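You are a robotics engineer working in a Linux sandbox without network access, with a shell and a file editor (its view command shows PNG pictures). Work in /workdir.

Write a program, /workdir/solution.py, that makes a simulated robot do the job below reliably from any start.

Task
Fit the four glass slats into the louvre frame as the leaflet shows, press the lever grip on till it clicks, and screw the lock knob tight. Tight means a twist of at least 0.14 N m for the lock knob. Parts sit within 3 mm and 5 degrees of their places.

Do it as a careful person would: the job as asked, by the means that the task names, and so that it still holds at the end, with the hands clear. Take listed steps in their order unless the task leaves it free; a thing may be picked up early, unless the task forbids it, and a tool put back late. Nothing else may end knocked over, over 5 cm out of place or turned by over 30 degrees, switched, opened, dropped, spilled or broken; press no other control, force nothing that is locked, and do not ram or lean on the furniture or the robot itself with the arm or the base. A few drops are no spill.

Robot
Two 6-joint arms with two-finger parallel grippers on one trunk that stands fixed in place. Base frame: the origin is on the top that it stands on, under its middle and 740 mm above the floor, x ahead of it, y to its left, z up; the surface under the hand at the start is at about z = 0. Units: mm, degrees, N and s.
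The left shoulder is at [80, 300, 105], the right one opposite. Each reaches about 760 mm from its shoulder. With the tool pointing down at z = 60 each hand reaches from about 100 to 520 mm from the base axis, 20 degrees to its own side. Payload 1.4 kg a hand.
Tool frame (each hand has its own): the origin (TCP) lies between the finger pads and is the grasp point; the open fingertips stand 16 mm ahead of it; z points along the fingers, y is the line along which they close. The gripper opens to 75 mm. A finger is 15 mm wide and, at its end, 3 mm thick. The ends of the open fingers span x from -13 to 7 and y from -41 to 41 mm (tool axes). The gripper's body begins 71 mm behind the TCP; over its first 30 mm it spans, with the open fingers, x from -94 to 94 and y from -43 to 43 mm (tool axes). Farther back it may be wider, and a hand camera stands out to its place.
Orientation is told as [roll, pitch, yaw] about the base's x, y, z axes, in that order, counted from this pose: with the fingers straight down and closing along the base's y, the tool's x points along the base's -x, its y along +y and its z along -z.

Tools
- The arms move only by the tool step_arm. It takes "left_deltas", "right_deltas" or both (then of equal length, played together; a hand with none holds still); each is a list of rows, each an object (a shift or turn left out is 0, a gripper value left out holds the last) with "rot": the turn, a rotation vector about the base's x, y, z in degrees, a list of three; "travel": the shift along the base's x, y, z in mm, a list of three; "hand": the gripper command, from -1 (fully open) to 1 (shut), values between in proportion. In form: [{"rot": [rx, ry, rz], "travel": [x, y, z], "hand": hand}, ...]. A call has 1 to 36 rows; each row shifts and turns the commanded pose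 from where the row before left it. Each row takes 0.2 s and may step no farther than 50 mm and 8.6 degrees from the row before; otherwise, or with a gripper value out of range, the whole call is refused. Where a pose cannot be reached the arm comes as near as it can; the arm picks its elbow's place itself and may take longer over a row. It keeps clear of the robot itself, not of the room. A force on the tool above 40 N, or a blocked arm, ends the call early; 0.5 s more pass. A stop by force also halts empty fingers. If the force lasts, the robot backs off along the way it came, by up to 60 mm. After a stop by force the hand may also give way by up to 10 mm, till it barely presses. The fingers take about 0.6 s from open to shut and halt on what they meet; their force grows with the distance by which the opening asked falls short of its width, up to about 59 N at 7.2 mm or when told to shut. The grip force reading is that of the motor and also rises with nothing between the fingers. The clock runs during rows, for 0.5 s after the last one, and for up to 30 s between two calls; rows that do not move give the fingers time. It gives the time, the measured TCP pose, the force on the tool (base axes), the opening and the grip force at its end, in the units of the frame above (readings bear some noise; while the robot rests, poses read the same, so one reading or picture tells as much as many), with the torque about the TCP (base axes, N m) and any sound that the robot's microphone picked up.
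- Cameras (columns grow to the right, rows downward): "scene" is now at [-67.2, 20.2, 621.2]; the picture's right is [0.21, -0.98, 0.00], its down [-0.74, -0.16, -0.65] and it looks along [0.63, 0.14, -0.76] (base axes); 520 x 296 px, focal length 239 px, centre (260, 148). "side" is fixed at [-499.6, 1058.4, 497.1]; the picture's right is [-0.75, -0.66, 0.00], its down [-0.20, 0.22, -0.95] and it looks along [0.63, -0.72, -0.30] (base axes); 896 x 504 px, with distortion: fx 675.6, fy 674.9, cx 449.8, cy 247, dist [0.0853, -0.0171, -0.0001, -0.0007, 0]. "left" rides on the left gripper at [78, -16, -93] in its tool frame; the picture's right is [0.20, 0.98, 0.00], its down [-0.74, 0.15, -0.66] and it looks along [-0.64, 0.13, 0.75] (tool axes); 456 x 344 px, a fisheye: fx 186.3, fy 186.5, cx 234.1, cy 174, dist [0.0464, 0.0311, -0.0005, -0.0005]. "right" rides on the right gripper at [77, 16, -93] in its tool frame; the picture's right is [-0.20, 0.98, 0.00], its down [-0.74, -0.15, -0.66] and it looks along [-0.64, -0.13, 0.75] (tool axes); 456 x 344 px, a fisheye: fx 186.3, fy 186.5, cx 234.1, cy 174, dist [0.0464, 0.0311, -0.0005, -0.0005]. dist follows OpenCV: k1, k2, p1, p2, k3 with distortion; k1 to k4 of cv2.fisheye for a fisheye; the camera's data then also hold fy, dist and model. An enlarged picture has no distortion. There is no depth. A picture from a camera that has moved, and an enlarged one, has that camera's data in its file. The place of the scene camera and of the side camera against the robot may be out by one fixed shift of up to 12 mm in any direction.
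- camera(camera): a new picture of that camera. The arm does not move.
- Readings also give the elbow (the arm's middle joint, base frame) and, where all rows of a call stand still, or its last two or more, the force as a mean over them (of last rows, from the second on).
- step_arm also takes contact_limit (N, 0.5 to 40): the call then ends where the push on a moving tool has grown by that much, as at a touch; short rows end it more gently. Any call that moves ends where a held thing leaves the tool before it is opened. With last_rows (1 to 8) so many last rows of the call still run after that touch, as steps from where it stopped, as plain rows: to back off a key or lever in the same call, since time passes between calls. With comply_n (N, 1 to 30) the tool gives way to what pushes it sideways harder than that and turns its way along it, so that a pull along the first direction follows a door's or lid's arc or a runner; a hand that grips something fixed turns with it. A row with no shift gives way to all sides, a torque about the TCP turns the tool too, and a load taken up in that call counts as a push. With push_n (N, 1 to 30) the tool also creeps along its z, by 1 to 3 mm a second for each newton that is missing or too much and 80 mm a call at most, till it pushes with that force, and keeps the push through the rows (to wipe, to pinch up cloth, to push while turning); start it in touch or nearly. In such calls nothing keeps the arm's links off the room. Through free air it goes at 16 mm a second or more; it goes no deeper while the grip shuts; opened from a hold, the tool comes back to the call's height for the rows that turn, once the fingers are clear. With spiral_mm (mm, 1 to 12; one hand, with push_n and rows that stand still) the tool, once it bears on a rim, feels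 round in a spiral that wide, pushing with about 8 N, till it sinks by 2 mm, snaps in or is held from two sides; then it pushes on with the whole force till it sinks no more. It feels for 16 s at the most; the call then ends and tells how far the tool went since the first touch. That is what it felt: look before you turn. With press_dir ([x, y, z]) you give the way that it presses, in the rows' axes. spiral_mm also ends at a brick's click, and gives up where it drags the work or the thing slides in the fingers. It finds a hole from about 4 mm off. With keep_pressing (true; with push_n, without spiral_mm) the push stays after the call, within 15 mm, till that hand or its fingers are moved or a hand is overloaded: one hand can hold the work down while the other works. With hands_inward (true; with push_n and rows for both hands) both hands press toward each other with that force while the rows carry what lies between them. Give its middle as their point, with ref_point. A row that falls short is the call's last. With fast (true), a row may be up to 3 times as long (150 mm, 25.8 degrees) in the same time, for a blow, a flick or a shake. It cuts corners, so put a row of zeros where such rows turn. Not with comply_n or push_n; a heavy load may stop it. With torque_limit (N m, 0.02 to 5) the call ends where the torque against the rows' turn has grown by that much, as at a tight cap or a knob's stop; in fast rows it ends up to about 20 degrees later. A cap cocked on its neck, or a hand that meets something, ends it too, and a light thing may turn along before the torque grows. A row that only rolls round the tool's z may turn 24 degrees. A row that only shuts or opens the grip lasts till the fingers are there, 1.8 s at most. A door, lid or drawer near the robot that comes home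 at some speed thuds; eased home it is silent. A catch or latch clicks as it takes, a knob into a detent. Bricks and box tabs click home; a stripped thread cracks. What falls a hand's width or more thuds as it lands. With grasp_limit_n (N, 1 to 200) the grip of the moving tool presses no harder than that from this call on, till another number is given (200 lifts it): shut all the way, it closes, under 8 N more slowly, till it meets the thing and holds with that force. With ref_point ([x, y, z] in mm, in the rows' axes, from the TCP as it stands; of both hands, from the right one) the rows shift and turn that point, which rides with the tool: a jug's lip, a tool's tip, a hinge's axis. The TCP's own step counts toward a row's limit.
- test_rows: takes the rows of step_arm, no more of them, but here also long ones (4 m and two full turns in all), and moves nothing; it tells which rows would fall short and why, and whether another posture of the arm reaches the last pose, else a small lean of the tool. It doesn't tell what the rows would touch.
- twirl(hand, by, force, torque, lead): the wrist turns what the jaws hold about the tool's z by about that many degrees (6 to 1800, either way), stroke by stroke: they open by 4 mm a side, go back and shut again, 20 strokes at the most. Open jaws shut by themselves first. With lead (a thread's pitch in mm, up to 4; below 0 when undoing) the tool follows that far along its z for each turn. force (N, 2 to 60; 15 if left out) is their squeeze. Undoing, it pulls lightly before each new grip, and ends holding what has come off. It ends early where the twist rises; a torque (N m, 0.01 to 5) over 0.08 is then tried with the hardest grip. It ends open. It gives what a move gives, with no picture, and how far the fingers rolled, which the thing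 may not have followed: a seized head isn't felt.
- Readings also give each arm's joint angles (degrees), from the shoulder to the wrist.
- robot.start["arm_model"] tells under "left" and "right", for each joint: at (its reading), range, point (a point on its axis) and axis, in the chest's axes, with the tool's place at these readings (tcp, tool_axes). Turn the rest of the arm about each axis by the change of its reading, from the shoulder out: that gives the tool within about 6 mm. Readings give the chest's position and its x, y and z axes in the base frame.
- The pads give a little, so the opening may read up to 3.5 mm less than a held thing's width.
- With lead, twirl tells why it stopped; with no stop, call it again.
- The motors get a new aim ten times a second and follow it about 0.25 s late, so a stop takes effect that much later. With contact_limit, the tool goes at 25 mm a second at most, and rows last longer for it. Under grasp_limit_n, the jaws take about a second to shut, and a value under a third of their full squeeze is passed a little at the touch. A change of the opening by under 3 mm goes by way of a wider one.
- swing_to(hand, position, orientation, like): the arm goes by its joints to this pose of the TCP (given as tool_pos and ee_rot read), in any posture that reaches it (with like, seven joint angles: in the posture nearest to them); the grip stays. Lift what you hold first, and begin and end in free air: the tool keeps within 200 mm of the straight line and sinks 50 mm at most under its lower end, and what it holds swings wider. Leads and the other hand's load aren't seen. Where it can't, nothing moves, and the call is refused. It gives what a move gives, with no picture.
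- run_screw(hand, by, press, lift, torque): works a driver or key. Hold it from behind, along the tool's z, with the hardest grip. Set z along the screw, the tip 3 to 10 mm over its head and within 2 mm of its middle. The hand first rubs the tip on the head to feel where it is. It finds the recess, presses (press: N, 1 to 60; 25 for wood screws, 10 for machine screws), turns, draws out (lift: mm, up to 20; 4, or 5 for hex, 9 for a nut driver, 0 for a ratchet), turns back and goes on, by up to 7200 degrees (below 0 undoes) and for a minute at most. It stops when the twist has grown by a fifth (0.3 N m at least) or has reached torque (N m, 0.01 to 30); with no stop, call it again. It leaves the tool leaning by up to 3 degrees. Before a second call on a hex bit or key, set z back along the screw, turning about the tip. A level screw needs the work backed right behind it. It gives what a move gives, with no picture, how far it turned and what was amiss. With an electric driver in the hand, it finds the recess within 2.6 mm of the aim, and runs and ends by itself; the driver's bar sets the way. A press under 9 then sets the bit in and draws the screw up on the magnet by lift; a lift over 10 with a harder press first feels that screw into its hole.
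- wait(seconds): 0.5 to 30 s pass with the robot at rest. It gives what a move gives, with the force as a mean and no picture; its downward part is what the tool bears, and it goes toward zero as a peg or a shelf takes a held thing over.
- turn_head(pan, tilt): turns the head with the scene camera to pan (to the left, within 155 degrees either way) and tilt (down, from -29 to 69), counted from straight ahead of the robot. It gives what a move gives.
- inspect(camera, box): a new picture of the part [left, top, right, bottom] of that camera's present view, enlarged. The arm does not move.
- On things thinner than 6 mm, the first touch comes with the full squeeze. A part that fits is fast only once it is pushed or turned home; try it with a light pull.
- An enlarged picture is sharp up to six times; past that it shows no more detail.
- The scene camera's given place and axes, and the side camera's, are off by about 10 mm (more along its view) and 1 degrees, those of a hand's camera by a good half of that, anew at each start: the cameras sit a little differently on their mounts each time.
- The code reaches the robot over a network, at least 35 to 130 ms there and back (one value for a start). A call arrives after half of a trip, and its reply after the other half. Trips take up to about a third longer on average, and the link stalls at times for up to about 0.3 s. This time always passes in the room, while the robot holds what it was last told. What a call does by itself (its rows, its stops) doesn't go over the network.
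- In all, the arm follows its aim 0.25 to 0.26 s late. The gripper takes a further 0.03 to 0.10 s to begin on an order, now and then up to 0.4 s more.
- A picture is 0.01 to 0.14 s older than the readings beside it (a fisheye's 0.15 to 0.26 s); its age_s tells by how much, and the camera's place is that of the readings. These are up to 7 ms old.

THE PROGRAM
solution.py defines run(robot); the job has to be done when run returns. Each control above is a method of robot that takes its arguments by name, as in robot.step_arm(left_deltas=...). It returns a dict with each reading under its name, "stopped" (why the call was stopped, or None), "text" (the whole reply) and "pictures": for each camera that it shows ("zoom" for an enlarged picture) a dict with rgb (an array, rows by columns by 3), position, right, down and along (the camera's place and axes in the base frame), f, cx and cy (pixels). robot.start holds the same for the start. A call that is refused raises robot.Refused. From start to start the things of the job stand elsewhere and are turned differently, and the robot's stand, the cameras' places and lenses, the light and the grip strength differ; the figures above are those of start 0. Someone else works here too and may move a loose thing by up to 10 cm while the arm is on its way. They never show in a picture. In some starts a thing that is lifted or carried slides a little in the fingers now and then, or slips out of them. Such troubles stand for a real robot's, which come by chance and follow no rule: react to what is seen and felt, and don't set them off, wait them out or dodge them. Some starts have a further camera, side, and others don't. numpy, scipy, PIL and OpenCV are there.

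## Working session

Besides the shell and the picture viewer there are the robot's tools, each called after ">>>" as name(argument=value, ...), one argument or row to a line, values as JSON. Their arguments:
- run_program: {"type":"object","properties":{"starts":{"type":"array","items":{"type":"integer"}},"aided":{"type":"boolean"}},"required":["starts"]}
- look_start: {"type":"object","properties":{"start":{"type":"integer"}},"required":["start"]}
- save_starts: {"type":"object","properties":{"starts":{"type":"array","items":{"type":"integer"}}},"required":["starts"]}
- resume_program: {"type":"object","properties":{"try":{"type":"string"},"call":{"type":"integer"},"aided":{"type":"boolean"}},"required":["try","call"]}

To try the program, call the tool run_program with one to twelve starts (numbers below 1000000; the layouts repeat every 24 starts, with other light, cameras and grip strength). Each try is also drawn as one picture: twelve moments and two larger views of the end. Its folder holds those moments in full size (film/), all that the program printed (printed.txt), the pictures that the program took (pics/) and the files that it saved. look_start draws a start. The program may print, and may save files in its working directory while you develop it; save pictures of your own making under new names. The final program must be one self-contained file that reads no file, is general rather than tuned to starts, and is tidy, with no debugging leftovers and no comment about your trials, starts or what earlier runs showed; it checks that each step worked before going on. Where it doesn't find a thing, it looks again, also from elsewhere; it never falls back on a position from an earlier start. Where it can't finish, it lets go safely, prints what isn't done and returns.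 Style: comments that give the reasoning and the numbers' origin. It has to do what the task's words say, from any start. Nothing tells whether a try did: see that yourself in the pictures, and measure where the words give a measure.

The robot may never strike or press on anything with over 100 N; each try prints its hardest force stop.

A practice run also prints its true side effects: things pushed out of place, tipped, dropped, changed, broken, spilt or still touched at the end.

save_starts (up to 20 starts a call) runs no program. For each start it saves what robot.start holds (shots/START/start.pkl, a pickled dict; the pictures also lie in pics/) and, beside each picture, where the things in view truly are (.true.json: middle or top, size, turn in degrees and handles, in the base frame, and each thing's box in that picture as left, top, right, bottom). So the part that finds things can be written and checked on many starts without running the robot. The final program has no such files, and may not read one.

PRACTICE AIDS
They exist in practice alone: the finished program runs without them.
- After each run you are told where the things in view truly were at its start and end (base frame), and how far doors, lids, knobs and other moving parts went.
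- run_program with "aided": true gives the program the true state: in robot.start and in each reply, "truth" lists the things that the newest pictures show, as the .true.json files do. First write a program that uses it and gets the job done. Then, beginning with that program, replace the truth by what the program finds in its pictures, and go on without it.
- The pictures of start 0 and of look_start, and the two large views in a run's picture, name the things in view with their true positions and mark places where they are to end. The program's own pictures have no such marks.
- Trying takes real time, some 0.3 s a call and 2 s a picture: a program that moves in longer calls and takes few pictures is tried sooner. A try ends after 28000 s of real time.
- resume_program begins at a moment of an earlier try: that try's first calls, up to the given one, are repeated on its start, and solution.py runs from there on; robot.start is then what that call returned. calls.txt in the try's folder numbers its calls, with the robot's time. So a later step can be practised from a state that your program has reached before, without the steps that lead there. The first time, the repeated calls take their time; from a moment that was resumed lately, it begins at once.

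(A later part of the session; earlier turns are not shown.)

```bash
cd /workdir && sed -n 1,480p solution.py
```

```text
"""Assemble the louvre vent: four glass slats, the lever grip and the lock knob.

The arms' readings are some millimetres and degrees off, so every fine move is
steered by the hand camera. Each thing is modelled as a few convex solids whose
outlines are fitted to the edges in a picture. The frame's outline tells where
the camera is, the fingers' where the tool is, and a part's how it lies or is
held. Units: mm, degrees, N.

Unless said otherwise, poses are in "frame axes": the origin lies on the table
under the middle of the louvre frame, x runs along the slats away from the lever,
y to the left of that and z up.
"""
import contextlib
import itertools

import cv2
import numpy as np
from scipy.ndimage import gaussian_filter1d
from scipy.spatial import ConvexHull
from scipy.spatial.transform import Rotation


class Trouble(Exception):
    """A step did not work out; the text says what was seen or felt."""


class Shortfall(Trouble):
    """The robot went only as far as it could without meeting itself."""


# ---------------------------------------------------------------- geometry

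X, Y, Z = np.eye(3)
DOWN = np.diag([-1.0, 1.0, -1.0])  # the tool's axes at roll = pitch = yaw = 0
norm = np.linalg.norm


def unit(v):
    return v / (norm(v, axis=-1, keepdims=True) + 1e-12)


def rot(vector):
    return Rotation.from_rotvec(np.array(vector, float), degrees=True).as_matrix()


def rotvec(R):
    return Rotation.from_matrix(R).as_rotvec(degrees=True)


def angle(a, b):
    return np.degrees(np.arccos(np.clip(unit(a) @ unit(b), -1, 1)))


def heading_of(v):
    return np.degrees(np.arctan2(v[1], v[0]))


def pose(R=np.eye(3), p=(0, 0, 0)):
    T = np.eye(4)
    T[:3, :3], T[:3, 3] = R, p
    return T


def shift(p):
    return pose(p=p)


def raised(T, mm):
    return shift(Z * mm) @ T


def turn(vector, about=np.zeros(3)):
    R = rot(vector)
    return pose(R, about - R @ about)


def inv(T):
    return pose(T[:3, :3].T, -T[:3, :3].T @ T[:3, 3])


def apply(T, points):
    return np.asarray(points, float) @ T[:3, :3].T + T[:3, 3]


def nudge(T, step):
    """T shifted by step[:3] and turned by step[3:], in its own axes."""
    return T @ pose(rot(step[3:]), step[:3])


def step_between(A, B):
    D = inv(A) @ B
    return np.r_[D[:3, 3], rotvec(D[:3, :3])]


def least_turn(a, b):
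    """The rotation vector that takes direction a to direction b."""
    return unit(np.cross(a, b)) * angle(a, b)


def tool_pose(p, lean=0.0, yaw=0.0):
    """The tool at p, its fingers leaning from straight down toward the heading yaw."""
    return pose(rot(Z * yaw) @ rot(-Y * lean) @ DOWN, p)


def spread(mm, degrees):
    """The covariance of the six steps of nudge(), from their standard deviations."""
    return np.diag(np.r_[np.broadcast_to(mm, 3), np.broadcast_to(degrees, 3)] ** 2.0)


class Solid:
    """A convex body: its face planes, and its edges with the two faces that meet at each."""

    def __init__(self, material, planes, edges, faces):
        self.material, self.planes, self.edges, self.faces = material, planes, edges, faces

    def moved(self, T):
        return Solid(self.material, self.planes @ inv(T), apply(T, self.edges), self.faces)

    def distance(self, points):
        """How far the points lie outside; less than the truth beside edges."""
        flat = self.planes[:, :3] @ np.reshape(points, (-1, 3)).T + self.planes[:, 3:]
        return flat.max(0).reshape(np.shape(points)[:-1])

    def silhouette(self, eye):
        facing = self.planes @ np.r_[eye, 1] > 0
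        return self.edges[facing[self.faces[:, 0]] != facing[self.faces[:, 1]]]

    def hit(self, eye, rays):
        """How far each ray goes till it enters; infinite where it misses."""
        slope = self.planes[:, :3] @ rays.T + 1e-12
        reach = -(self.planes @ np.r_[eye, 1])[:, None] / slope
        enter = np.where(slope < 0, reach, -np.inf).max(0)
        leave = np.where(slope > 0, reach, np.inf).min(0)
        return np.where((enter < leave) & (enter > 0), enter, np.inf)


def convex(material, corners):
    hull = ConvexHull(corners)
    planes, face = np.unique(hull.equations.round(6) + 0.0, axis=0, return_inverse=True)
    edges, faces = [], []
    for a, others in enumerate(hull.neighbors):
        for k, b in enumerate(others):
            if face[a] < face[b]:
                edges.append(hull.points[np.delete(hull.simplices[a], k)])
                faces.append((face[a], face[b]))
    return Solid(material, planes, np.array(edges), np.array(faces))


def block(material, xs, ys, zs):
    return convex(material, list(itertools.product(xs, ys, zs)))


def lathe(material, profile, at=(0, 0), sides=32):
    """A round body about a vertical axis, from (radius, z) pairs."""
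    ring = np.arange(sides) * 2 * np.pi / sides
    return convex(material, [(at[0] + r * np.cos(a), at[1] + r * np.sin(a), z)
                             for r, z in profile for a in ring])


def moved(solids, T):
    return [solid.moved(T) for solid in solids]


def wireframe(solids, spacing=12):
    """Points along all edges, to test for clearance."""
    points = [np.linspace(a, b, int(norm(b - a) / spacing) + 2) for solid in solids for a, b in solid.edges]
    points = np.vstack(points)
    return points[np.unique((points / 4).round(), axis=0, return_index=True)[1]]


def clearance(points, poses, solids):
    """For each pose the least distance of the points that it carries from the solids."""
    poses = np.reshape(poses, (-1, 4, 4))
    placed = points @ poses[:, :3, :3].swapaxes(1, 2) + poses[:, None, :3, 3]
    return np.min([solid.distance(placed).min(1) for solid in solids], 0)


def first_hit(solids, eye, rays):
    """For each ray the index of the solid that it meets first (-1: none), and how far off."""
    reach = np.array([solid.hit(eye, rays) for solid in solids])
    nearest = reach.min(0)
    return np.where(np.isfinite(nearest), reach.argmin(0), -1), nearest


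# ---------------------------------------------------------------- shapes
# The kit's dimensions, measured by triangulation in enlarged pictures (to about 0.3 mm).

BOARD_TOP = 12.0
BOARD_X, BOARD_Y = (-150, 190), (-410, 310)
SLOTS = (133.5, 44.5, -44.5, -133.5)  # y of the channel pairs, in the leaflet's order
RACK = (-250.0, -293.0, -336.0, -379.0)  # y of the grooves in which the slats wait
CHANNEL_TOP, CHANNEL_FLOOR, RACK_TOP = 105.5, 22.0, 34.0
SLAT_HALF = np.array([95.0, 2.5, 50.0])
GROOVES = {y: shift([0, y, BOARD_TOP + SLAT_HALF[2]]) for y in RACK}  # the poses of slats in the rack
SEATS = {y: shift([0, y, CHANNEL_FLOOR + SLAT_HALF[2]]) for y in SLOTS}  # and in the frame
SLAT_WEIGHT = 2.33  # 95 cm3 of glass at 2.5 g/cm3
PIN_FOOT, PIN_LENGTH = np.array([-101.1, 0.0, 100.0]), 24.0
STUD_FOOT, STUD_LENGTH = np.array([-113.2, -89.0, 85.0]), 12.0


def both_sides(low, high):
    return (low, high), (-high, -low)


def frame_solids():
    solids = [block("board", BOARD_X, BOARD_Y, (0, BOARD_TOP))]
    solids += [block("red", xs, (-195.7, 195.7), (12, 81)) for xs in both_sides(104.3, 121.8)]
    solids += [block("red", (-104.3, 104.3), ys, (12, 81)) for ys in both_sides(180.8, 195.7)]
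    solids += [block("metal", xs, (-180.8, 180.8), (42, 79.5)) for xs in both_sides(100, 104.3)]
    solids += [block("metal", xs, (y - 6.1, y + 6.1), (17.5, CHANNEL_TOP))
               for xs in both_sides(83, 100.5) for y in SLOTS]
    solids += [lathe("metal", [(9, 96), (9, 100)], PIN_FOOT, 24),
               lathe("metal", [(4, 100), (4, 122), (2.9, 124)], PIN_FOOT, 16),
               lathe("metal", [(9, 82), (9, 85)], STUD_FOOT, 24),
               lathe("metal", [(3, 85), (3, 96), (2, 97)], STUD_FOOT, 16)]
    return solids


def board_fittings():
    """Rack, corner blocks, lever stem and a peg: they hide edges, but have too little contrast to be fitted."""
    solids = [block("vague", (-103, 103), (y - 9, y + 9), (12, RACK_TOP)) for y in RACK]
    solids += [block("vague", xs, ys, (12, 25))
               for xs in both_sides(95, 136) for ys in both_sides(168, 210)]
    solids += [block("vague", (-106, -96), (-8, 8), (40, 96)), lathe("vague", [(3, 12), (3, 26)], (40, 265), 8)]
    return solids


FRAME, FITTINGS = frame_solids(), board_fittings()
TABLE = block("table", (-260, 230), (-470, 520), (-10, 0))
# The leaflet leans back behind the board; all along that side is kept clear.
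LEAFLET = convex("vague", [(x, y, z) for x, z in ((195, 0), (275, 275), (450, 275), (450, 0)) for y in (-400, 260)])
GROUND = block("table", (-2000, 2000), (-2000, 2000), (-1000, 0))
SLAT = [block("glass", *np.c_[-SLAT_HALF, SLAT_HALF])]


class Part:
    """A round part that goes on a post. Its origin is its middle, and z points away from its hole's mouth."""

    def __init__(self, name, body, marks, tilts, post_foot, post_length):
        self.name, self.body, self.tilts = name, body, tilts  # tilts: those at which it can rest
        self.looks = body + marks  # marks are thin discs: the faces and holes that show as edges
        self.corners = [np.unique(solid.edges.reshape(-1, 3), axis=0) for solid in body]
        self.radius, _, self.half = np.vstack(self.corners).max(0)
        self.seat, self.post_length = shift(post_foot + Z * self.half), post_length

    def height(self, R):
        """Of its middle over what it rests on."""
        return -(np.vstack(self.corners) @ R[2]).min()

    def span(self, direction):
        """The opening of fingers that close on it about along that direction: they square it."""
        return 2 * (self.half if abs(direction[2]) > 0.7 else self.radius)


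def disc(material, radius, z):
    return lathe(material, [(radius, z - 0.02), (radius, z + 0.02)])


GRIP = Part("lever grip", [lathe("black", [(10, -20), (10, 16), (6, 20)])],
            [disc("hole", 5.3, -20)], (0, 90), PIN_FOOT, PIN_LENGTH)
KNOB = Part("lock knob", [lathe("brass", [(8, -9), (8, -3)]), lathe("brass", [(13.8, -3), (13.8, 9)])],
            [disc("brass face", 13.8, 9), disc("hole", 3.3, 9.04), disc("hole", 3.9, -9)],
            (0, 46, 65, 90, 180), STUD_FOOT, STUD_LENGTH)

# A finger in sections from its tip back, fitted to its outline at several openings:
# z, rear x, front x, then y (from the pad outward) of the inner face, the outer face at
# the rear and the outer face at the front.
FINGER = [(16.0, -5.2, 5.5, 0.0, 1.6, 2.65),
          (7.8, -13.55, 5.65, 0.0, 2.0, 4.1),
          (-11.6, -27.5, 5.95, 0.0, 2.5, 7.4),
          (-51.8, -68.5, 6.15, 3.9, 6.0, 24.05)]


def finger_solids(side, sections=FINGER):
    rings = [[(rear, side * inner, z), (front, side * inner, z),
              (rear, side * out_rear, z), (front, side * out_front, z)]
             for z, rear, front, inner, out_rear, out_front in sections]
    return [convex("finger", a + b) for a, b in zip(rings, rings[1:])]


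FINGERS = {side: finger_solids(side) for side in (-1, 1)}
FINGER_ENDS = [(x, 0, 16) for x in (-13, 7)]  # from the data sheet: what meets a surface first
PALM = block("finger", (-94, 8), (-43, 43), (-101, -62))
WRIST = block("finger", (-76, -12), (-32, 32), (-200, -101))


def fingers(width):
    return [s.moved(shift(Y * side * width / 2)) for side in (-1, 1) for s in FINGERS[side]]


def knuckles(width):
    return [block("finger", (-82, 6.2), ys, (-66, -51.8)) for ys in both_sides(width / 2 + 4, width / 2 + 25)]


# ---------------------------------------------------------------- fitting outlines to pictures

def tint(rgb):
    """Red against green, green against purple, and (at a low weight) brightness.

    They are logarithms, so that their step across an edge is the same in any light.
    """
    r, g, b = np.moveaxis(np.log(np.asarray(rgb, np.float32) + 10), -1, 0)
    return np.stack([r - g, r + b - 2 * g, 0.4 * g], -1)


# Typical colours in the pictures. What isn't listed mirrors its surroundings or is unknown.
TINTS = {name: tint(rgb) for name, rgb in {
    "red": (110, 48, 32), "board": (195, 155, 92), "table": (165, 110, 66),
    "glass": (100, 160, 115), "black": (52, 51, 50), "finger": (62, 55, 48)}.items()}
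NEUTRAL = tint((170, 145, 110))


class View:
    """One picture with its lens. `at` is the camera's pose in the axes that a fit works in."""

    def __init__(self, picture):
        self.rgb = np.asarray(picture["rgb"], np.float32)
        self.size = np.array(self.rgb.shape[1::-1])
        self.f = np.array([picture["f"], picture.get("fy", picture["f"])])
        self.centre = np.array([picture["cx"], picture["cy"]]) - 0.5  # as an array index
        self.fisheye = np.r_[1, picture["dist"]] if picture.get("model") == "fisheye" else None
        axes = np.c_[picture["right"], picture["down"], picture["along"]]
        self.told = pose(Rotation.from_matrix(axes).as_matrix(), picture["position"])
        self.at = np.eye(4)

    def shrink(self, width):
        """Make a square picture coarser, which also takes out its grain."""
        scale = width / self.size[0]
        self.rgb = cv2.resize(self.rgb, (width, width), interpolation=cv2.INTER_AREA)
        self.size, self.f, self.centre = np.array([width, width]), self.f * scale, (self.centre + 0.5) * scale - 0.5
        return self

    def bend(self, theta):
        return theta * np.polyval(self.fisheye[::-1], theta * theta)

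    def project(self, points):
        """Pixels of points that are given in the camera's axes."""
        if self.fisheye is None:
            return points[..., :2] / np.maximum(points[..., 2:], 1e-3) * self.f + self.centre
        theta = np.arctan2(norm(points[..., :2], axis=-1), points[..., 2])
        return unit(points[..., :2]) * self.bend(theta)[..., None] * self.f + self.centre

    def rays(self, pixels):
        flat = (pixels - self.centre) / self.f
        radius = norm(flat, axis=-1, keepdims=True)
        if self.fisheye is None:
            theta = np.arctan(radius)
        else:
            table = np.linspace(0, 1.6, 400)
            theta = np.interp(radius, self.bend(table), table)
        return np.concatenate([unit(flat) * np.sin(theta), np.cos(theta)], -1)

    def shows(self, pixels, border=2):
        inside = ((pixels >= border) & (pixels <= self.size - 1 - border)).all(-1)
        if self.fisheye is not None:  # its round picture ends 65 degrees off the axis
            rim = self.bend(np.radians(64.5)) * self.f[0]
            inside &= norm(pixels - self.centre, axis=-1) < rim - border
        return inside

    def pixels(self, points):
        return self.project(apply(inv(self.at), points))

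    def profiles(self, pixels, normals, offsets):
        """Colours along each normal, as a mean of three neighbouring lines."""
        grid = pixels[:, None] + offsets[:, None] * normals[:, None]
        beside = (normals[:, ::-1] * [1, -1])[:, None]
        lines = [cv2.remap(self.rgb, (grid + k * beside).astype(np.float32), None, cv2.INTER_CUBIC,
                           borderMode=cv2.BORDER_REPLICATE) for k in (-1, 0, 1)]
        return np.clip(np.mean(lines, 0), 0, 255), self.shows(grid)


class Outline:
    """Points on the visible outline of a body at pose T, with the colour step to expect at each."""

    def __init__(self, view, body, T, others, spacing):
        self.view = view
        to_camera = inv(view.at) @ T
        eye = inv(to_camera)[:3, 3]
        points, along, owner = [], [], []
        for index, solid in enumerate(body):
            for a, b in solid.silhouette(eye):
                sweep = np.radians(angle(a - eye, b - eye))
                count = int(sweep * view.f[0] / spacing + 0.7)
                part = (np.arange(count) + 0.5) / max(count, 1)  # even steps in the picture
                near, far = np.sin(part * sweep) * norm(a - eye), np.sin((1 - part) * sweep) * norm(b - eye)
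                points += list(a + (near / (near + far))[:, None] * (b - a))
                along += [unit(b - a)] * count
                owner += [index] * count
        points, along = np.reshape(points, (-1, 3)), np.reshape(along, (-1, 3))
        pixels = view.project(apply(to_camera, points))
        keep = view.shows(pixels, 3)
        points, along, pixels, owner = points[keep], along[keep], pixels[keep], np.array(owner, int)[keep]
        normals = unit(view.project(apply(to_camera, points + 0.1 * along)) - pixels)[:, ::-1] * [1, -1]

        # What lies just to either side tells whether a point is hidden, and what it stands against.
        solids = body + moved(others, inv(T))
        names = np.array([solid.material for solid in solids] + ["room"])
        ahead, behind = (first_hit(solids, eye, view.rays(pixels + k * normals) @ to_camera[:3, :3])[0]
                         for k in (0.7, -0.7))
        normals[ahead == owner] *= -1
        inner, outer = names[owner], names[np.where(ahead == owner, behind, ahead)]
        keep = ((ahead == owner) != (behind == owner)) & (inner != outer)
        keep &= (outer != "vague") | ((inner != "board") & (inner != "metal"))
        keep &= first_hit(solids, eye, unit(points - eye))[1] > norm(points - eye, axis=1) - 1
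        keep &= ~((inner == "black") & (outer == "finger"))
        self.points, self.pixels, self.normals = points[keep], pixels[keep], normals[keep]
        self.steps = np.reshape([self.colour_step(a, b) for a, b in zip(inner[keep], outer[keep])], (-1, 3))

        # How many pixels each point goes along its normal for each step of nudge().
        self.slopes = np.stack([((view.project(apply(nudge(to_camera, step), self.points)) - self.pixels)
                                 * self.normals).sum(1) / 0.01 for step in 0.01 * np.eye(6)], 1)

    @staticmethod
    def colour_step(inner, outer):
        """The direction of the step in tint from outer to inner; zero where any step will do."""
        if inner in ("brass", "brass face", "hole"):
            return np.zeros(3)
        if inner in ("metal", "finger") and outer in ("board", "table", "room"):
            return np.zeros(3)
        return unit(TINTS.get(inner, NEUTRAL) - TINTS.get(outer, NEUTRAL))

    def likeness(self, inner, outer):
        """0 to 1: how much a pair of colours looks like the edge that is expected."""
        step = tint(inner) - tint(outer)
        size = np.where(self.steps.any(1)[:, None], (step * self.steps[:, None]).sum(-1), 0.6 * norm(step, axis=-1))
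        return np.tanh(np.maximum(size - 0.03, 0) / 0.25)  # 0.03 is the pictures' grain

    def likeness_along(self, reach):
        colours, shown = self.view.profiles(self.pixels, self.normals, np.arange(-reach - 1.0, reach + 2))
        return np.where(shown[:, 1:-1], self.likeness(colours[:, :-2], colours[:, 2:]), 0.1)

    def nearest_edges(self, reach):
        """Each point's offset to the sharpest fitting edge close by, and its likeness."""
        offsets = np.arange(-reach - 2, reach + 2.1, 0.5)
        colours, _ = self.view.profiles(self.pixels, self.normals, offsets)
        slope = norm(colours[:, 4:-2] - colours[:, 2:-4], axis=-1)
        before, here, after = slope[:, :-2], slope[:, 1:-1], slope[:, 2:]
        likeness = self.likeness(colours[:, 1:-7], colours[:, 7:-1]) * ((here >= before) & (here > after))
        places = offsets[4:-4] + 0.25 * (before - after) / np.minimum(before - 2 * here + after, -1e-3)
        best = (likeness * np.sqrt(here) * np.exp(-0.5 * (offsets[4:-4] / reach) ** 2)).argmax(1)
        rows = np.arange(len(best))
        return np.clip(places[rows, best], -reach - 1, reach + 1), likeness[rows, best]


class Fit:
    """The pose T of a body at which its outline lies on the edges in the views.

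    guess and its covariance prior (see spread) are what is known beforehand; others are solids that may
    hide it or lie behind it. support is the share of the outline that found its edge,
    and doubt the covariance that remains.
    """

    def __init__(self, views, body, guess, prior, others=(), spacing=4, start=None):
        self.views, self.body, self.guess, self.known = views, body, guess, np.linalg.inv(prior)
        self.others, self.spacing = list(others), spacing
        self.T = guess if start is None else start
        self.support, self.count, self.doubt = 0.0, 0, prior
        for scale in (1.0, 0.3):
            self.search(prior * scale ** 2)
        for reach in (3, 2, 2):
            self.polish(reach)

    def outlines(self, spacing):
        found = [Outline(view, self.body, self.T, self.others, spacing) for view in self.views]
        return [outline for outline in found if len(outline.points) > 3]

    def search(self, cover):
        """Try many poses at once, in ever narrower clouds round the best ones."""
        outlines = self.outlines(1.5 * self.spacing)
        if not outlines:
            return
        slopes = np.vstack([o.slopes for o in outlines]).astype(np.float32)
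        reach = int(np.clip(3.5 * np.percentile(((slopes @ cover) * slopes).sum(1), 80) ** 0.5, 4, 90))
        likeness = np.vstack([o.likeness_along(reach) for o in outlines])
        starts = np.arange(len(slopes)) * likeness.shape[1]
        so_far = step_between(self.guess, self.T)
        random = np.random.default_rng(0)
        middle = np.zeros(6)
        for _ in range(12):
            blur = 0.3 * np.sqrt(np.median(((slopes @ cover) * slopes).sum(1))) + 0.5
```

```bash
cd /workdir && sed -n 481,960p solution.py
```

```text
            soft = gaussian_filter1d(likeness, blur, axis=1, mode="nearest") * max(blur, 1.0)
            steps = random.multivariate_normal(middle, cover, 700, check_valid="ignore")
            places = np.clip(steps.astype(np.float32) @ slopes.T + (reach + 0.5), 0, 2 * reach).astype(int)
            surprise = (((steps + so_far) @ self.known) * (steps + so_far)).sum(1)
            score = soft.ravel()[places + starts].mean(1) - 0.002 * surprise
            best = steps[score.argsort()[-40:]]
            cover = 0.25 * cover + 0.75 * (best - middle).T @ (best - middle) / len(best)
            middle = best.mean(0)
        self.T = nudge(self.T, middle)

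    def polish(self, reach):
        """Least squares on the nearest edges, with little weight on those that disagree."""
        outlines = self.outlines(self.spacing)
        if not outlines:
            return
        slopes = np.vstack([o.slopes for o in outlines])
        offsets, likeness = np.hstack([o.nearest_edges(reach) for o in outlines])
        so_far, step = step_between(self.guess, self.T), np.zeros(6)
        for _ in range(8):
            # Neighbouring points err alike, so each counts as if it were a whole pixel out.
            weight = likeness / (1 + ((offsets - slopes @ step) / (0.3 * reach)) ** 2)
            knowledge = (slopes.T * weight) @ slopes + self.known
            step = np.linalg.solve(knowledge, (slopes.T * weight) @ offsets - self.known @ so_far)
        self.T = nudge(self.T, step)
        agree = (abs(offsets - slopes @ step) < 1.2) & (likeness > 0.15)
        self.support, self.count = agree.mean(), agree.sum()
        self.doubt = np.linalg.inv(knowledge)


def locate(view, body, prior, others, carried=()):
    """The camera's pose against a body that stands still, and the fit that gave it.

    view.at is the guess. carried are solids that move with the camera.
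    """
    guess = camera = view.at
    carried, view.at = moved(carried, inv(guess)), np.eye(4)
    for _ in range(3):  # a long step changes what hides what, so the fit is then repeated
        fit = Fit([view], moved(body, inv(camera)), inv(guess) @ camera, prior,
                  moved(others, inv(camera)) + carried, start=np.eye(4))
        camera = camera @ inv(fit.T)
        if norm(fit.T[:3, 3]) < 2.5 and norm(rotvec(fit.T[:3, :3])) < 0.7:
            break
    view.at = camera
    return camera, fit


def frame_guesses(view):
    """Likely poses of the frame in base axes, from the pattern of colours of frame, board and slats."""
    samples = [((x, y, 65), "red") for x in (-113, 113) for y in range(-180, 181, 45)]
    samples += [((x, y, 65), "red") for x in (-60, 0, 60) for y in (-188, 188)]
    samples += [((x, y, 85), "glass") for x in range(-75, 76, 25) for y in RACK]
    samples += [((x, 265, 12), "board") for x in range(-120, 161, 40)]
    samples += [((0, y, 12), "board") for y in (-90, -30, 30, 90)]
    samples += [((x, y, 0), "table") for x in (-120, 0, 120) for y in (350, -490)]
    samples += [((x, y, 0), "table") for x in (-200, 220) for y in (-360, -270, -90, 90, 270)]
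    points, expected = np.array([p for p, _ in samples], float), np.array([TINTS[name] for _, name in samples])
    seen = cv2.GaussianBlur(tint(view.rgb), (0, 0), view.f[0] / 150)
    places = np.mgrid[120:700:15, -500:501:15, 0:1].reshape(3, -1).T
    found = []
    for yaw in range(0, 360, 10):
        pixels = view.pixels(places[:, None] + points @ rot(Z * yaw).T)
        columns, rows = np.clip(pixels.round().astype(int), 0, view.size - 1).T
        off = seen[rows.T, columns.T] - expected
        off -= np.clip(off.mean(1, keepdims=True), -0.15, 0.15)  # the camera's colour cast
        misfit = np.where(view.shows(pixels), np.minimum(norm(off, axis=-1), 0.6), 0.5).mean(1)
        found.append((misfit.min(), pose(rot(Z * yaw), places[misfit.argmin()])))
    return [T for _, T in sorted(found, key=lambda entry: entry[0])[:4]]


# ---------------------------------------------------------------- arms

class Chain:
    """Kinematics of one arm in base axes, for many postures at once."""

    USED = [0, 1, 3, 4, 5, 6]  # the third of the seven readings belongs to no joint

    def __init__(self, model, chest):
        self.at, span, self.points, axes = (np.array(model[key], float)[self.USED]
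                                            for key in ("at", "range", "point", "axis"))
        self.points, self.axes = self.points + chest, unit(axes)
        self.low, self.high = span.T
        self.home = pose(Rotation.from_matrix(np.transpose(model["tool_axes"])).as_matrix(),
                         np.add(model["tcp"], chest))
        self.crosses = np.cross(np.eye(3), self.axes[:, None])
        # The elbow's range ends, for planning, where the arm is straight.
        self.low[2] = self.at[2] - angle(*np.diff(self.points[1:4], axis=0))

    def forward(self, q):
        """Tool poses, and their change (mm and degrees, base axes) for a degree of each joint."""
        turns = np.radians(q - self.at)[..., None, None]
        T = np.tile(np.eye(4), np.shape(q)[:-1] + (1, 1))
        link, points, axes = T.copy(), [], []
        for k, (point, axis, cross) in enumerate(zip(self.points, self.axes, self.crosses)):
            points.append(T[..., :3, :3] @ point + T[..., :3, 3])
            axes.append(T[..., :3, :3] @ axis)
            R = np.eye(3) + np.sin(turns[..., k, :, :]) * cross + (1 - np.cos(turns[..., k, :, :])) * (cross @ cross)
            link[..., :3, :3], link[..., :3, 3] = R, point - R @ point
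            T = T @ link
        T = T @ self.home
        points, axes = np.stack(points, -2), np.stack(axes, -2)
        travel = np.radians(np.cross(axes, T[..., None, :3, 3] - points))
        return T, np.concatenate([travel, axes], -1).swapaxes(-1, -2)

    def inverse(self, goals):
        """Elbow-up joint angles for a list of tool poses; NaN where there are none."""
        goals = np.reshape(goals, (-1, 4, 4))
        wrist = goals[:, :3] @ inv(self.home) @ np.r_[self.points[5], 1] - self.points[0]
        heading = heading_of(wrist.T)
        twist = (np.degrees(np.arctan2(-goals[:, 0, 1], goals[:, 1, 1])) - heading + 180) % 360 - 180
        q = np.tile([0.0, 20, 90, 50, 90, 0], (len(goals), 1))
        q[:, 0], q[:, 5] = heading * self.axes[0, 2], -twist * (self.axes[5] @ self.home[:3, 2])
        scale = np.array([1, 1, 1, 3, 3, 3])  # a degree counts as 3 mm
        open_ = np.arange(len(goals))
        for _ in range(25):
            T, slopes = self.forward(q[open_])
            miss = scale * np.c_[goals[open_, :3, 3] - T[:, :3, 3],
                                 rotvec(goals[open_, :3, :3] @ T[:, :3, :3].swapaxes(1, 2))]
            far = norm(miss, axis=1) > 0.01
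            open_, miss, slopes = open_[far], miss[far], scale[:, None] * slopes[far]
            if not far.any():
                break
            step = np.linalg.solve(slopes.swapaxes(1, 2) @ slopes + 1e-3 * np.eye(6),
                                   slopes.swapaxes(1, 2) @ miss[..., None])[..., 0]
            q[open_] += step * np.minimum(1, 25 / abs(step).max(1, keepdims=True))
            q[:, 2] = np.maximum(q[:, 2], self.low[2] + 2)
        q[open_] = np.nan
        return q

    def margin(self, q, kept=0):
        """Degrees left to the nearest end of a joint's range."""
        return np.nan_to_num(np.minimum(q - self.low, self.high - q) - kept, nan=-99).min(-1)


# A joint sticks until its command is 0.5 to 1 degree away. A command that trembles by these
# amounts, row by row, just breaks the friction: the tool then shakes by about 1 mm, but follows
# to 0.5 mm. Shoulder and elbow go opposite ways so that their shaking partly cancels.
TREMBLE = np.array([0.95, 1.9, -1.7, 1.45, 1.35, 1.35])
SHOULDER_TREMBLE = 1.4  # more by this times the sine of its angle, since its friction grows with the load
PACE = np.array([2.2, 2.2, 2.5, 3.5, 3.5, 4.5])  # degrees a row in free air: about 80 mm/s at the tool
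STIFFNESS = np.radians([80, 80, 80, 10, 10, 10])  # N m a degree, from the torque read against a joint's lag
REACH_MARGIN = np.array([6, 6, 16, 5, 12, 6])  # degrees kept from the joints' ends in planning
OVERDRAFT = 3  # so much of that may be used where nothing else serves; the rest is needed for the tremble
# How far off things may be before the first look: the frame's place by the head camera, the joints, the tool.
FIRST_DOUBT = np.diag(np.r_[10, 10, 2, 0.1, 0.1, 1.5, [1.5] * 6, [1.0] * 3, [0.4] * 3] ** 2)


def ease(count):
    return (1 - np.cos(np.pi * np.arange(1, count + 1) / count)) / 2


class Arm:
    """One arm with its camera. It takes and tells true poses in frame axes.

    How its readings err is learnt from every picture of the frame, with a Kalman filter. The
    errors are: a nudge of the frame's place, an offset of each joint and a nudge of the tool.
    """

    def __init__(self, robot, side):
        self.robot, self.side = robot, side
        self.chain = Chain(robot.start["arm_model"][side], robot.start["chest position"])
        self.stand_at(np.eye(4))
        self.heard = ""  # the sounds since this was last cleared
        self.read(robot.start)
        self.lens = View(robot.start["pictures"][side])
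        self.mount = inv(self.told) @ self.lens.told  # the camera in tool axes
        self.aim = self.told  # the commanded pose, on which the next row builds
        self.wanted = self.q  # the joint angles that are meant by it
        self.strain = 0  # how far past them the joints are commanded in order to bear on something
        self.lead = np.zeros(6)  # what is added to them against the sag that isn't foreseen
        self.hold()

    def stand_at(self, base):
        """Note the base's pose in frame axes, and forget what was learnt of the errors."""
        self.base, self.errors, self.doubt, self.calibrated = base, np.zeros(18), FIRST_DOUBT, False

    def hold(self, body=(), held=np.eye(4), weight=0.0):
        """Note what the fingers have: its solids, its pose in tool axes and its weight."""
        self.body, self.held, self.weight = body, held, weight

    # -- where it is

    def read(self, reply):
        self.told = pose(Rotation.from_euler("xyz", reply[self.side + "_ee_rot"], degrees=True).as_matrix() @ DOWN,
                         reply[self.side + "_tool_pos"])
        self.q = np.array(reply[self.side + "_joint angles"])[Chain.USED]
        # Joint angles are told to 0.1 degree, the tool's place to 0.1 mm: together they are finer.
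        T, slopes = self.chain.forward(self.q)
        miss = np.r_[self.told[:3, 3] - T[:3, 3], rotvec(self.told[:3, :3] @ T[:3, :3].T)]
        self.q = self.q + np.linalg.solve(slopes.T @ slopes + 4 * np.eye(6), slopes.T @ miss)
        self.width, self.force, self.moment = (reply[self.side + key] for key in ("_width", "_ft_force", "_moment"))
        self.heard += str(reply.get("heard") or "")
        self.reply = reply

    def tool_at(self, q, errors=None):
        errors = self.errors if errors is None else errors
        reached = nudge(np.eye(4), errors[:6]) @ self.base @ self.chain.forward(q + errors[6:12])[0]
        return nudge(reached, errors[12:])

    def joints_for(self, poses):
        base, tool = nudge(np.eye(4), self.errors[:6]) @ self.base, nudge(np.eye(4), self.errors[12:])
        return self.chain.inverse(inv(base) @ np.array(poses) @ inv(tool)) - self.errors[6:12]

    def leeway(self, q):
        """Degrees left of the joints' planning range; 3 mm of room to the arm's own shoulder count as one.

        By test_rows, the robot keeps the hand's middle 118 mm and its camera 65 mm from the shoulder's middle.
        """
        middles = self.chain.forward(q)[0][..., :3, :] @ np.c_[[-40, 0, -56, 1], [83, 1.3 * self.mount[1, 3], -110, 1]]
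        out = norm(middles[..., :2, :] - self.chain.points[0, :2, None], axis=-2)
        room = np.hypot(out - 20, middles[..., 2, :] - self.chain.points[1, 2]) - [118, 65]
        return np.fmin(self.chain.margin(q, REACH_MARGIN), (room.min(-1) - 10) / 3)

    def spare(self, poses):
        return self.leeway(self.joints_for(poses))

    def facing(self, point):
        """The first joint's angle at which the arm points there."""
        heading = heading_of(apply(inv(self.base), point) - self.chain.points[0])
        return np.clip(heading, -110, 110) * self.chain.axes[0, 2]

    @property
    def tool(self):
        return self.tool_at(self.q)

    @property
    def goal(self):
        return self.tool_at(self.wanted)

    def hand(self):
        """The solids of the hand that its own camera may see."""
        return moved(fingers(self.width) + knuckles(self.width) + [PALM], self.tool)

    def hull(self, width):
        """Points on the hand and its camera, in tool axes."""
        y = np.sign(self.mount[1, 3]) * 16
        camera = block("finger", (66, 100), (y - 16, y + 16), (-120, -82))
        bracket = block("finger", (8, 66), (y - 16, y + 16), (-110, -78))
        return wireframe(fingers(width) + knuckles(width) + [PALM, WRIST, camera, bracket], 16)

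    # -- seeing

    def picture(self, box=None):
        if box is None:
            view = View(self.robot.camera(camera=self.side)["pictures"][self.side])
        else:
            view = View(self.robot.inspect(camera=self.side, box=[int(v) for v in box])["pictures"]["zoom"])
        view.at = self.tool @ self.mount
        return view

    def close_up(self, point, radius):
        """An enlarged picture of a ball of that radius, at 0.4 mm a pixel: as fine as the shapes are known."""
        seen = apply(inv(self.tool @ self.mount), point)
        half = round(np.clip(self.lens.f[0] * radius / norm(seen), 16, 120))
        middle = np.clip(self.lens.project(seen).round(), half + 1, self.lens.size - half - 1)
        return self.picture([*(middle - half), *(middle + half)]).shrink(int(2 * radius / 0.4))

    def find_mount(self):
        """Measure where the camera sits, from the fingers' outline at two openings."""
        shots = []
        for width in (75, 8):
            self.open(width)
            shots.append((self.picture([134, 90, 334, 270]), self.width))
        for depth in (0, 9, -9):  # the mount errs most along the view
            mount, doubt, support = nudge(self.mount, np.r_[0, 0, depth, 0, 0, 0]), spread((4, 4, 7), 0.35), []
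            for view, width in shots:
                view.at = mount
                mount, fit = locate(view, fingers(width), doubt, knuckles(width) + [PALM])
                doubt = fit.doubt + spread(0.15, 0.02)
                support.append(fit.support)
            if min(support) > 0.6:
                self.mount = mount
                return
        raise Trouble(f"the {self.side} camera does not show its fingers clearly")

    def look(self, landmarks, others):
        """Take a picture and learn from the landmarks in it where the tool is. None if they aren't recognised."""
        view = self.picture()

        def camera(errors):
            return self.tool_at(self.q, errors) @ self.mount

        # Between looks the gears' play (0.1 degree) is taken up anew, and the frame may shift.
        self.doubt = self.doubt + np.diag(np.r_[0.3, 0.3, 0.1, 0, 0, 0.05, [0.12] * 6, [0] * 6] ** 2)
        slopes = np.stack([step_between(view.at, camera(self.errors + step)) / 0.01
                           for step in 0.01 * np.eye(18)], 1)
        prior, expected, needed = slopes @ self.doubt @ slopes.T, view.at, 0.64
        for wider in (1, 3):
            view.at = expected
            seen, fit = locate(view, landmarks, prior * wider ** 2, others, self.hand())
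            if fit.support > needed and fit.count > 40:
                break
            needed = max(fit.support + 0.15, 0.68)  # more freedom alone gains nearly that much
        else:
            return None
        gain = self.doubt @ slopes.T @ np.linalg.inv(prior)
        for _ in range(3):
            self.errors = self.errors + gain @ step_between(camera(self.errors), seen)
        # After a surprise the earlier looks count less, but what was known before them counts in full.
        doubt = wider ** 2 * (self.doubt - gain @ prior @ gain.T) + gain @ fit.doubt @ gain.T
        self.doubt = np.linalg.inv(np.linalg.inv(doubt) + (1 - wider ** -2) * np.linalg.inv(FIRST_DOUBT))
        view.at = camera(self.errors)
        return view

    # -- moving

    def send(self, rows, **options):
        try:
            self.read(self.robot.step_arm(**{self.side + "_deltas": rows}, **options))
            if self.reply["stopped"]:
                trouble = Trouble(f"the {self.side} arm {self.reply['stopped']}")
            elif "short by" in self.reply["text"]:
                trouble = Shortfall(f"the {self.side} arm fell short of its aim")
            else:
                return
        except self.robot.Refused as refusal:
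            trouble = Trouble(f"the {self.side} arm refused: {refusal}")
        self.take_over()
        raise trouble

    def take_over(self):
        """After a stop the command is not known exactly; a swing to where the tool stands sets it anew."""
        self.aim, self.wanted, self.strain = self.told, self.q, 0
        position, orientation, like = (list(self.reply[self.side + key])
                                       for key in ("_tool_pos", "_ee_rot", "_joint angles"))
        with contextlib.suppress(self.robot.Refused):
            self.read(self.robot.swing_to(hand=self.side, position=position, orientation=orientation, like=like))

    def sag(self, path):
        """By how much the joints give way to the load, and to about 0.7 N at the wrist that the motors overlook."""
        T, slopes = self.chain.forward(path)
        lever = T[:, :3, :3] @ (0.7 * np.array([-44, 0, -170]) + self.weight * self.held[:3, 3])
        torques = np.einsum("nk,nkj->nj", np.cross(lever, -Z), slopes[:, 3:])
        return (torques - (0.7 + self.weight) * np.degrees(slopes[:, 2])) / 1000 / STIFFNESS

    def play(self, path, tremble=False):
        """Go through joint angles, one to a row."""
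        commands = path + self.lead - self.sag(path)
        size = TREMBLE + np.outer(np.sin(np.radians(commands[:, 1])), np.eye(6)[1] * SHOULDER_TREMBLE)
        shake = tremble * size * (-1) ** np.arange(len(path))[::-1, None]
        # The last row stands still, so that the next picture, which is 0.25 s old, shows the arm at rest.
        commands = np.vstack([commands + shake] + [commands[-1]] * (1 + tremble))
        aims = self.chain.forward(np.clip(commands, self.chain.low + 0.5, self.chain.high - 0.5))[0]
        rows = []
        for aim in aims:
            travel, spin = aim[:3, 3] - self.aim[:3, 3], rotvec(aim[:3, :3] @ self.aim[:3, :3].T)
            parts = int(max(norm(travel) / 49, norm(spin) / 8.5)) + 1
            rows += [{"travel": (travel / parts).tolist(), "rot": (spin / parts).tolist()}] * parts
            self.aim = aim
        self.wanted, self.strain = path[-1], 0
        for start in range(0, len(rows), 36):
            self.send(rows[start:start + 36])

    def line_to(self, goal, pace, gently=True):
        start = self.goal
        travel, spin = goal[:3, 3] - start[:3, 3], rotvec(goal[:3, :3] @ start[:3, :3].T)
        count = int(max(norm(travel), 4 * norm(spin)) / pace) + 1
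        parts = ease(count) if gently else np.arange(1, count + 1) / count
        path = self.joints_for([pose(rot(spin * t) @ start[:3, :3], start[:3, 3] + travel * t) for t in parts])
        if self.chain.margin(path[-1]) < 0 or np.isnan(path).any():
            raise Trouble(f"the {self.side} arm does not reach {goal[:3, 3].round()}")
        return path

    def move(self, goal, pace=12):
        """In a straight line, at so many mm a row; it ends up to 8 mm short."""
        self.play(self.line_to(goal, pace))

    def creep(self, goal, pace=2.5, dwell=6):
        """Slowly and exactly. Gives by how much the tool stays off the goal."""
        path = self.line_to(goal, pace, gently=False)
        with contextlib.suppress(Shortfall):
            self.play(np.vstack([path] + [path[-1]] * dwell), tremble=True)
        return self.tool[:3, 3] - goal[:3, 3]

    def settle(self, goal, within=0.8):
        """Creep to a goal in free air, and learn the sag there. Height counts less, as it matters less."""
        for gain in (0.55, 0.4, 0.3, 0.25):
            miss = norm(self.creep(goal, pace=4, dwell=9) * [1, 1, 0.3])
            if miss < within and norm(step_between(goal, self.tool)[3:]) < 0.6 * within:
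                return
            if norm(self.force + Z * self.weight) > 8:  # in free air it reads 5 N at most
                return
            # Each try also errs at random by 1 mm of reach. With the elbow nearly straight
            # that is several degrees, which must not be taken for sag.
            calm = min((self.q[2] - self.chain.low[2]) / 70, 1) ** 2
            self.lead = np.clip(self.lead + gain * (self.wanted - self.q) * [1, calm, calm, calm, 1, 1], -2, 2)
        if miss > 7:
            raise Trouble(f"the {self.side} hand stays {miss:.0f} mm off its goal")

    def bear(self, force=(0, 0, 0), torque=(0, 0, 0)):
        """Bear on what the tool touches, by commanding each soft joint just far enough past where it stands."""
        load = np.r_[np.degrees(force) / 1000, torque] @ self.chain.forward(self.q)[1]
        with contextlib.suppress(Shortfall):
            ramp = np.linspace(self.wanted + self.strain, self.q + load / STIFFNESS, 5)
            self.play(ramp[[1, 2, 3, 4, 4, 4, 4]], tremble=True)
            self.wanted, self.strain = self.q, self.wanted - self.q

    def route(self, end, points, obstacles):
        """A path through joint space that keeps the points (tool axes) clear; None if there is none.

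        Shoulder or elbow may be raised after the start and before the end.
        """
        lifts = [np.zeros(6)] + [-size * np.eye(6)[joint] for size in (5, 10, 16, 24, 36) for joint in (1, 2)]
        ends = np.array([self.wanted, end])
        needed = clearance(points, self.tool_at(ends), obstacles) - 2
        for first, second in sorted(itertools.product(lifts, lifts), key=lambda pair: -np.sum(pair)):
            corners = np.array([ends[0], ends[0] + first, end + second, end])
            if self.chain.margin(corners).min() < min(3, self.chain.margin(ends).min()):
                continue
            path = np.vstack([a + np.outer(ease(int((abs(b - a) / PACE).max()) + 1), b - a)
                              for a, b in zip(corners, corners[1:])])
            poses = self.tool_at(path)
            # Near its ends the path may be as close as they are; it has to gain 1 mm in 4 from there.
            away = norm(poses[:, None, :3, 3] - self.tool_at(ends)[:, :3, 3], axis=-1)
            if (clearance(points, poses, obstacles) > np.minimum((needed + away / 4).min(1), 22)).all():
                return path

    def travel(self, goal, obstacles):
        """Go round the obstacles to a pose or to joint angles."""
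        end = self.joints_for(goal)[0] if np.ndim(goal) == 2 else goal
        points = np.vstack([self.hull(self.width)] + [wireframe([solid]) for solid in moved(self.body, self.held)])
        for room in (1, 22):
            for _ in range(6):  # out of a channel, off a post or from between things the only way is up
                if clearance(points, self.goal, obstacles) < room:
                    self.rise(20)
            path = self.route(end, points, obstacles) if self.chain.margin(end) > 0 else None
            if path is not None:
                self.lead = self.lead / 2  # it was learnt in another posture
                return self.play(path)
        raise Trouble(f"the {self.side} arm has no clear way")

    def leant_out(self, degrees):
        """The goal with the fingers turned away from the shoulder; so the wrist's range lets the hand get higher."""
        wrist = apply(self.goal, [-44, 0, 0]) - apply(self.base, self.chain.points[0])
        return turn(degrees * unit(np.cross(wrist, Z)), self.goal[:3, 3]) @ self.goal

    def rise(self, mm):
        """Straight up, as far as the arm gets. An empty hand leans a little if that takes it further."""
        starts = [self.goal] if self.body else [self.goal, self.leant_out(7)]
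        goals = (raised(start, height) for height in np.linspace(mm, 0, 9) for start in starts)
        self.creep(next((goal for goal in goals if self.spare(goal) > -OVERDRAFT), self.goal), pace=5, dwell=0)

    def open(self, width):
        self.hold()
        self.send([{"hand": 1 - width / 37.5}, {}])

    def shut(self, force=200):
        self.send([{"hand": 1.0}, {}], grasp_limit_n=force)


# ---------------------------------------------------------------- the bench

class Bench:
    """Both arms, and what is known to stand where."""

    def __init__(self, robot):
        self.robot = robot
        self.arms = [Arm(robot, side) for side in ("left", "right")]
        self.racked = dict(GROOVES)  # those that are taken to have a slat
        self.fitted = {}  # slot or part: its solids in the frame
        self.loose = {}  # part: the pose at which it was last seen
        self.fallen = []  # the solids of a slat that has fallen
        self.source = None  # the pose from which the thing in the hand was taken
        self.busy = None  # the arm that is out of its parking place

    @property
    def holding(self):
        return bool(self.busy and self.busy.body)

    def note_slat(self, y):
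        if y in SLOTS:
            self.fitted[y] = moved(SLAT, SEATS[y])
        else:
            self.racked[y] = GROOVES[y]

    def things(self, but=None):
        """Everything but the frame itself and one part or slat ("fallen", or the y of its groove or slot)."""
        solids = [SLAT[0].moved(T) for y, T in self.racked.items() if y != but]
        solids += self.fallen if but != "fallen" else []
        solids += [solid for name, body in self.fitted.items() if name != but for solid in body]
        solids += [solid for part, T in self.loose.items() if part != but for solid in moved(part.body, T)]
```

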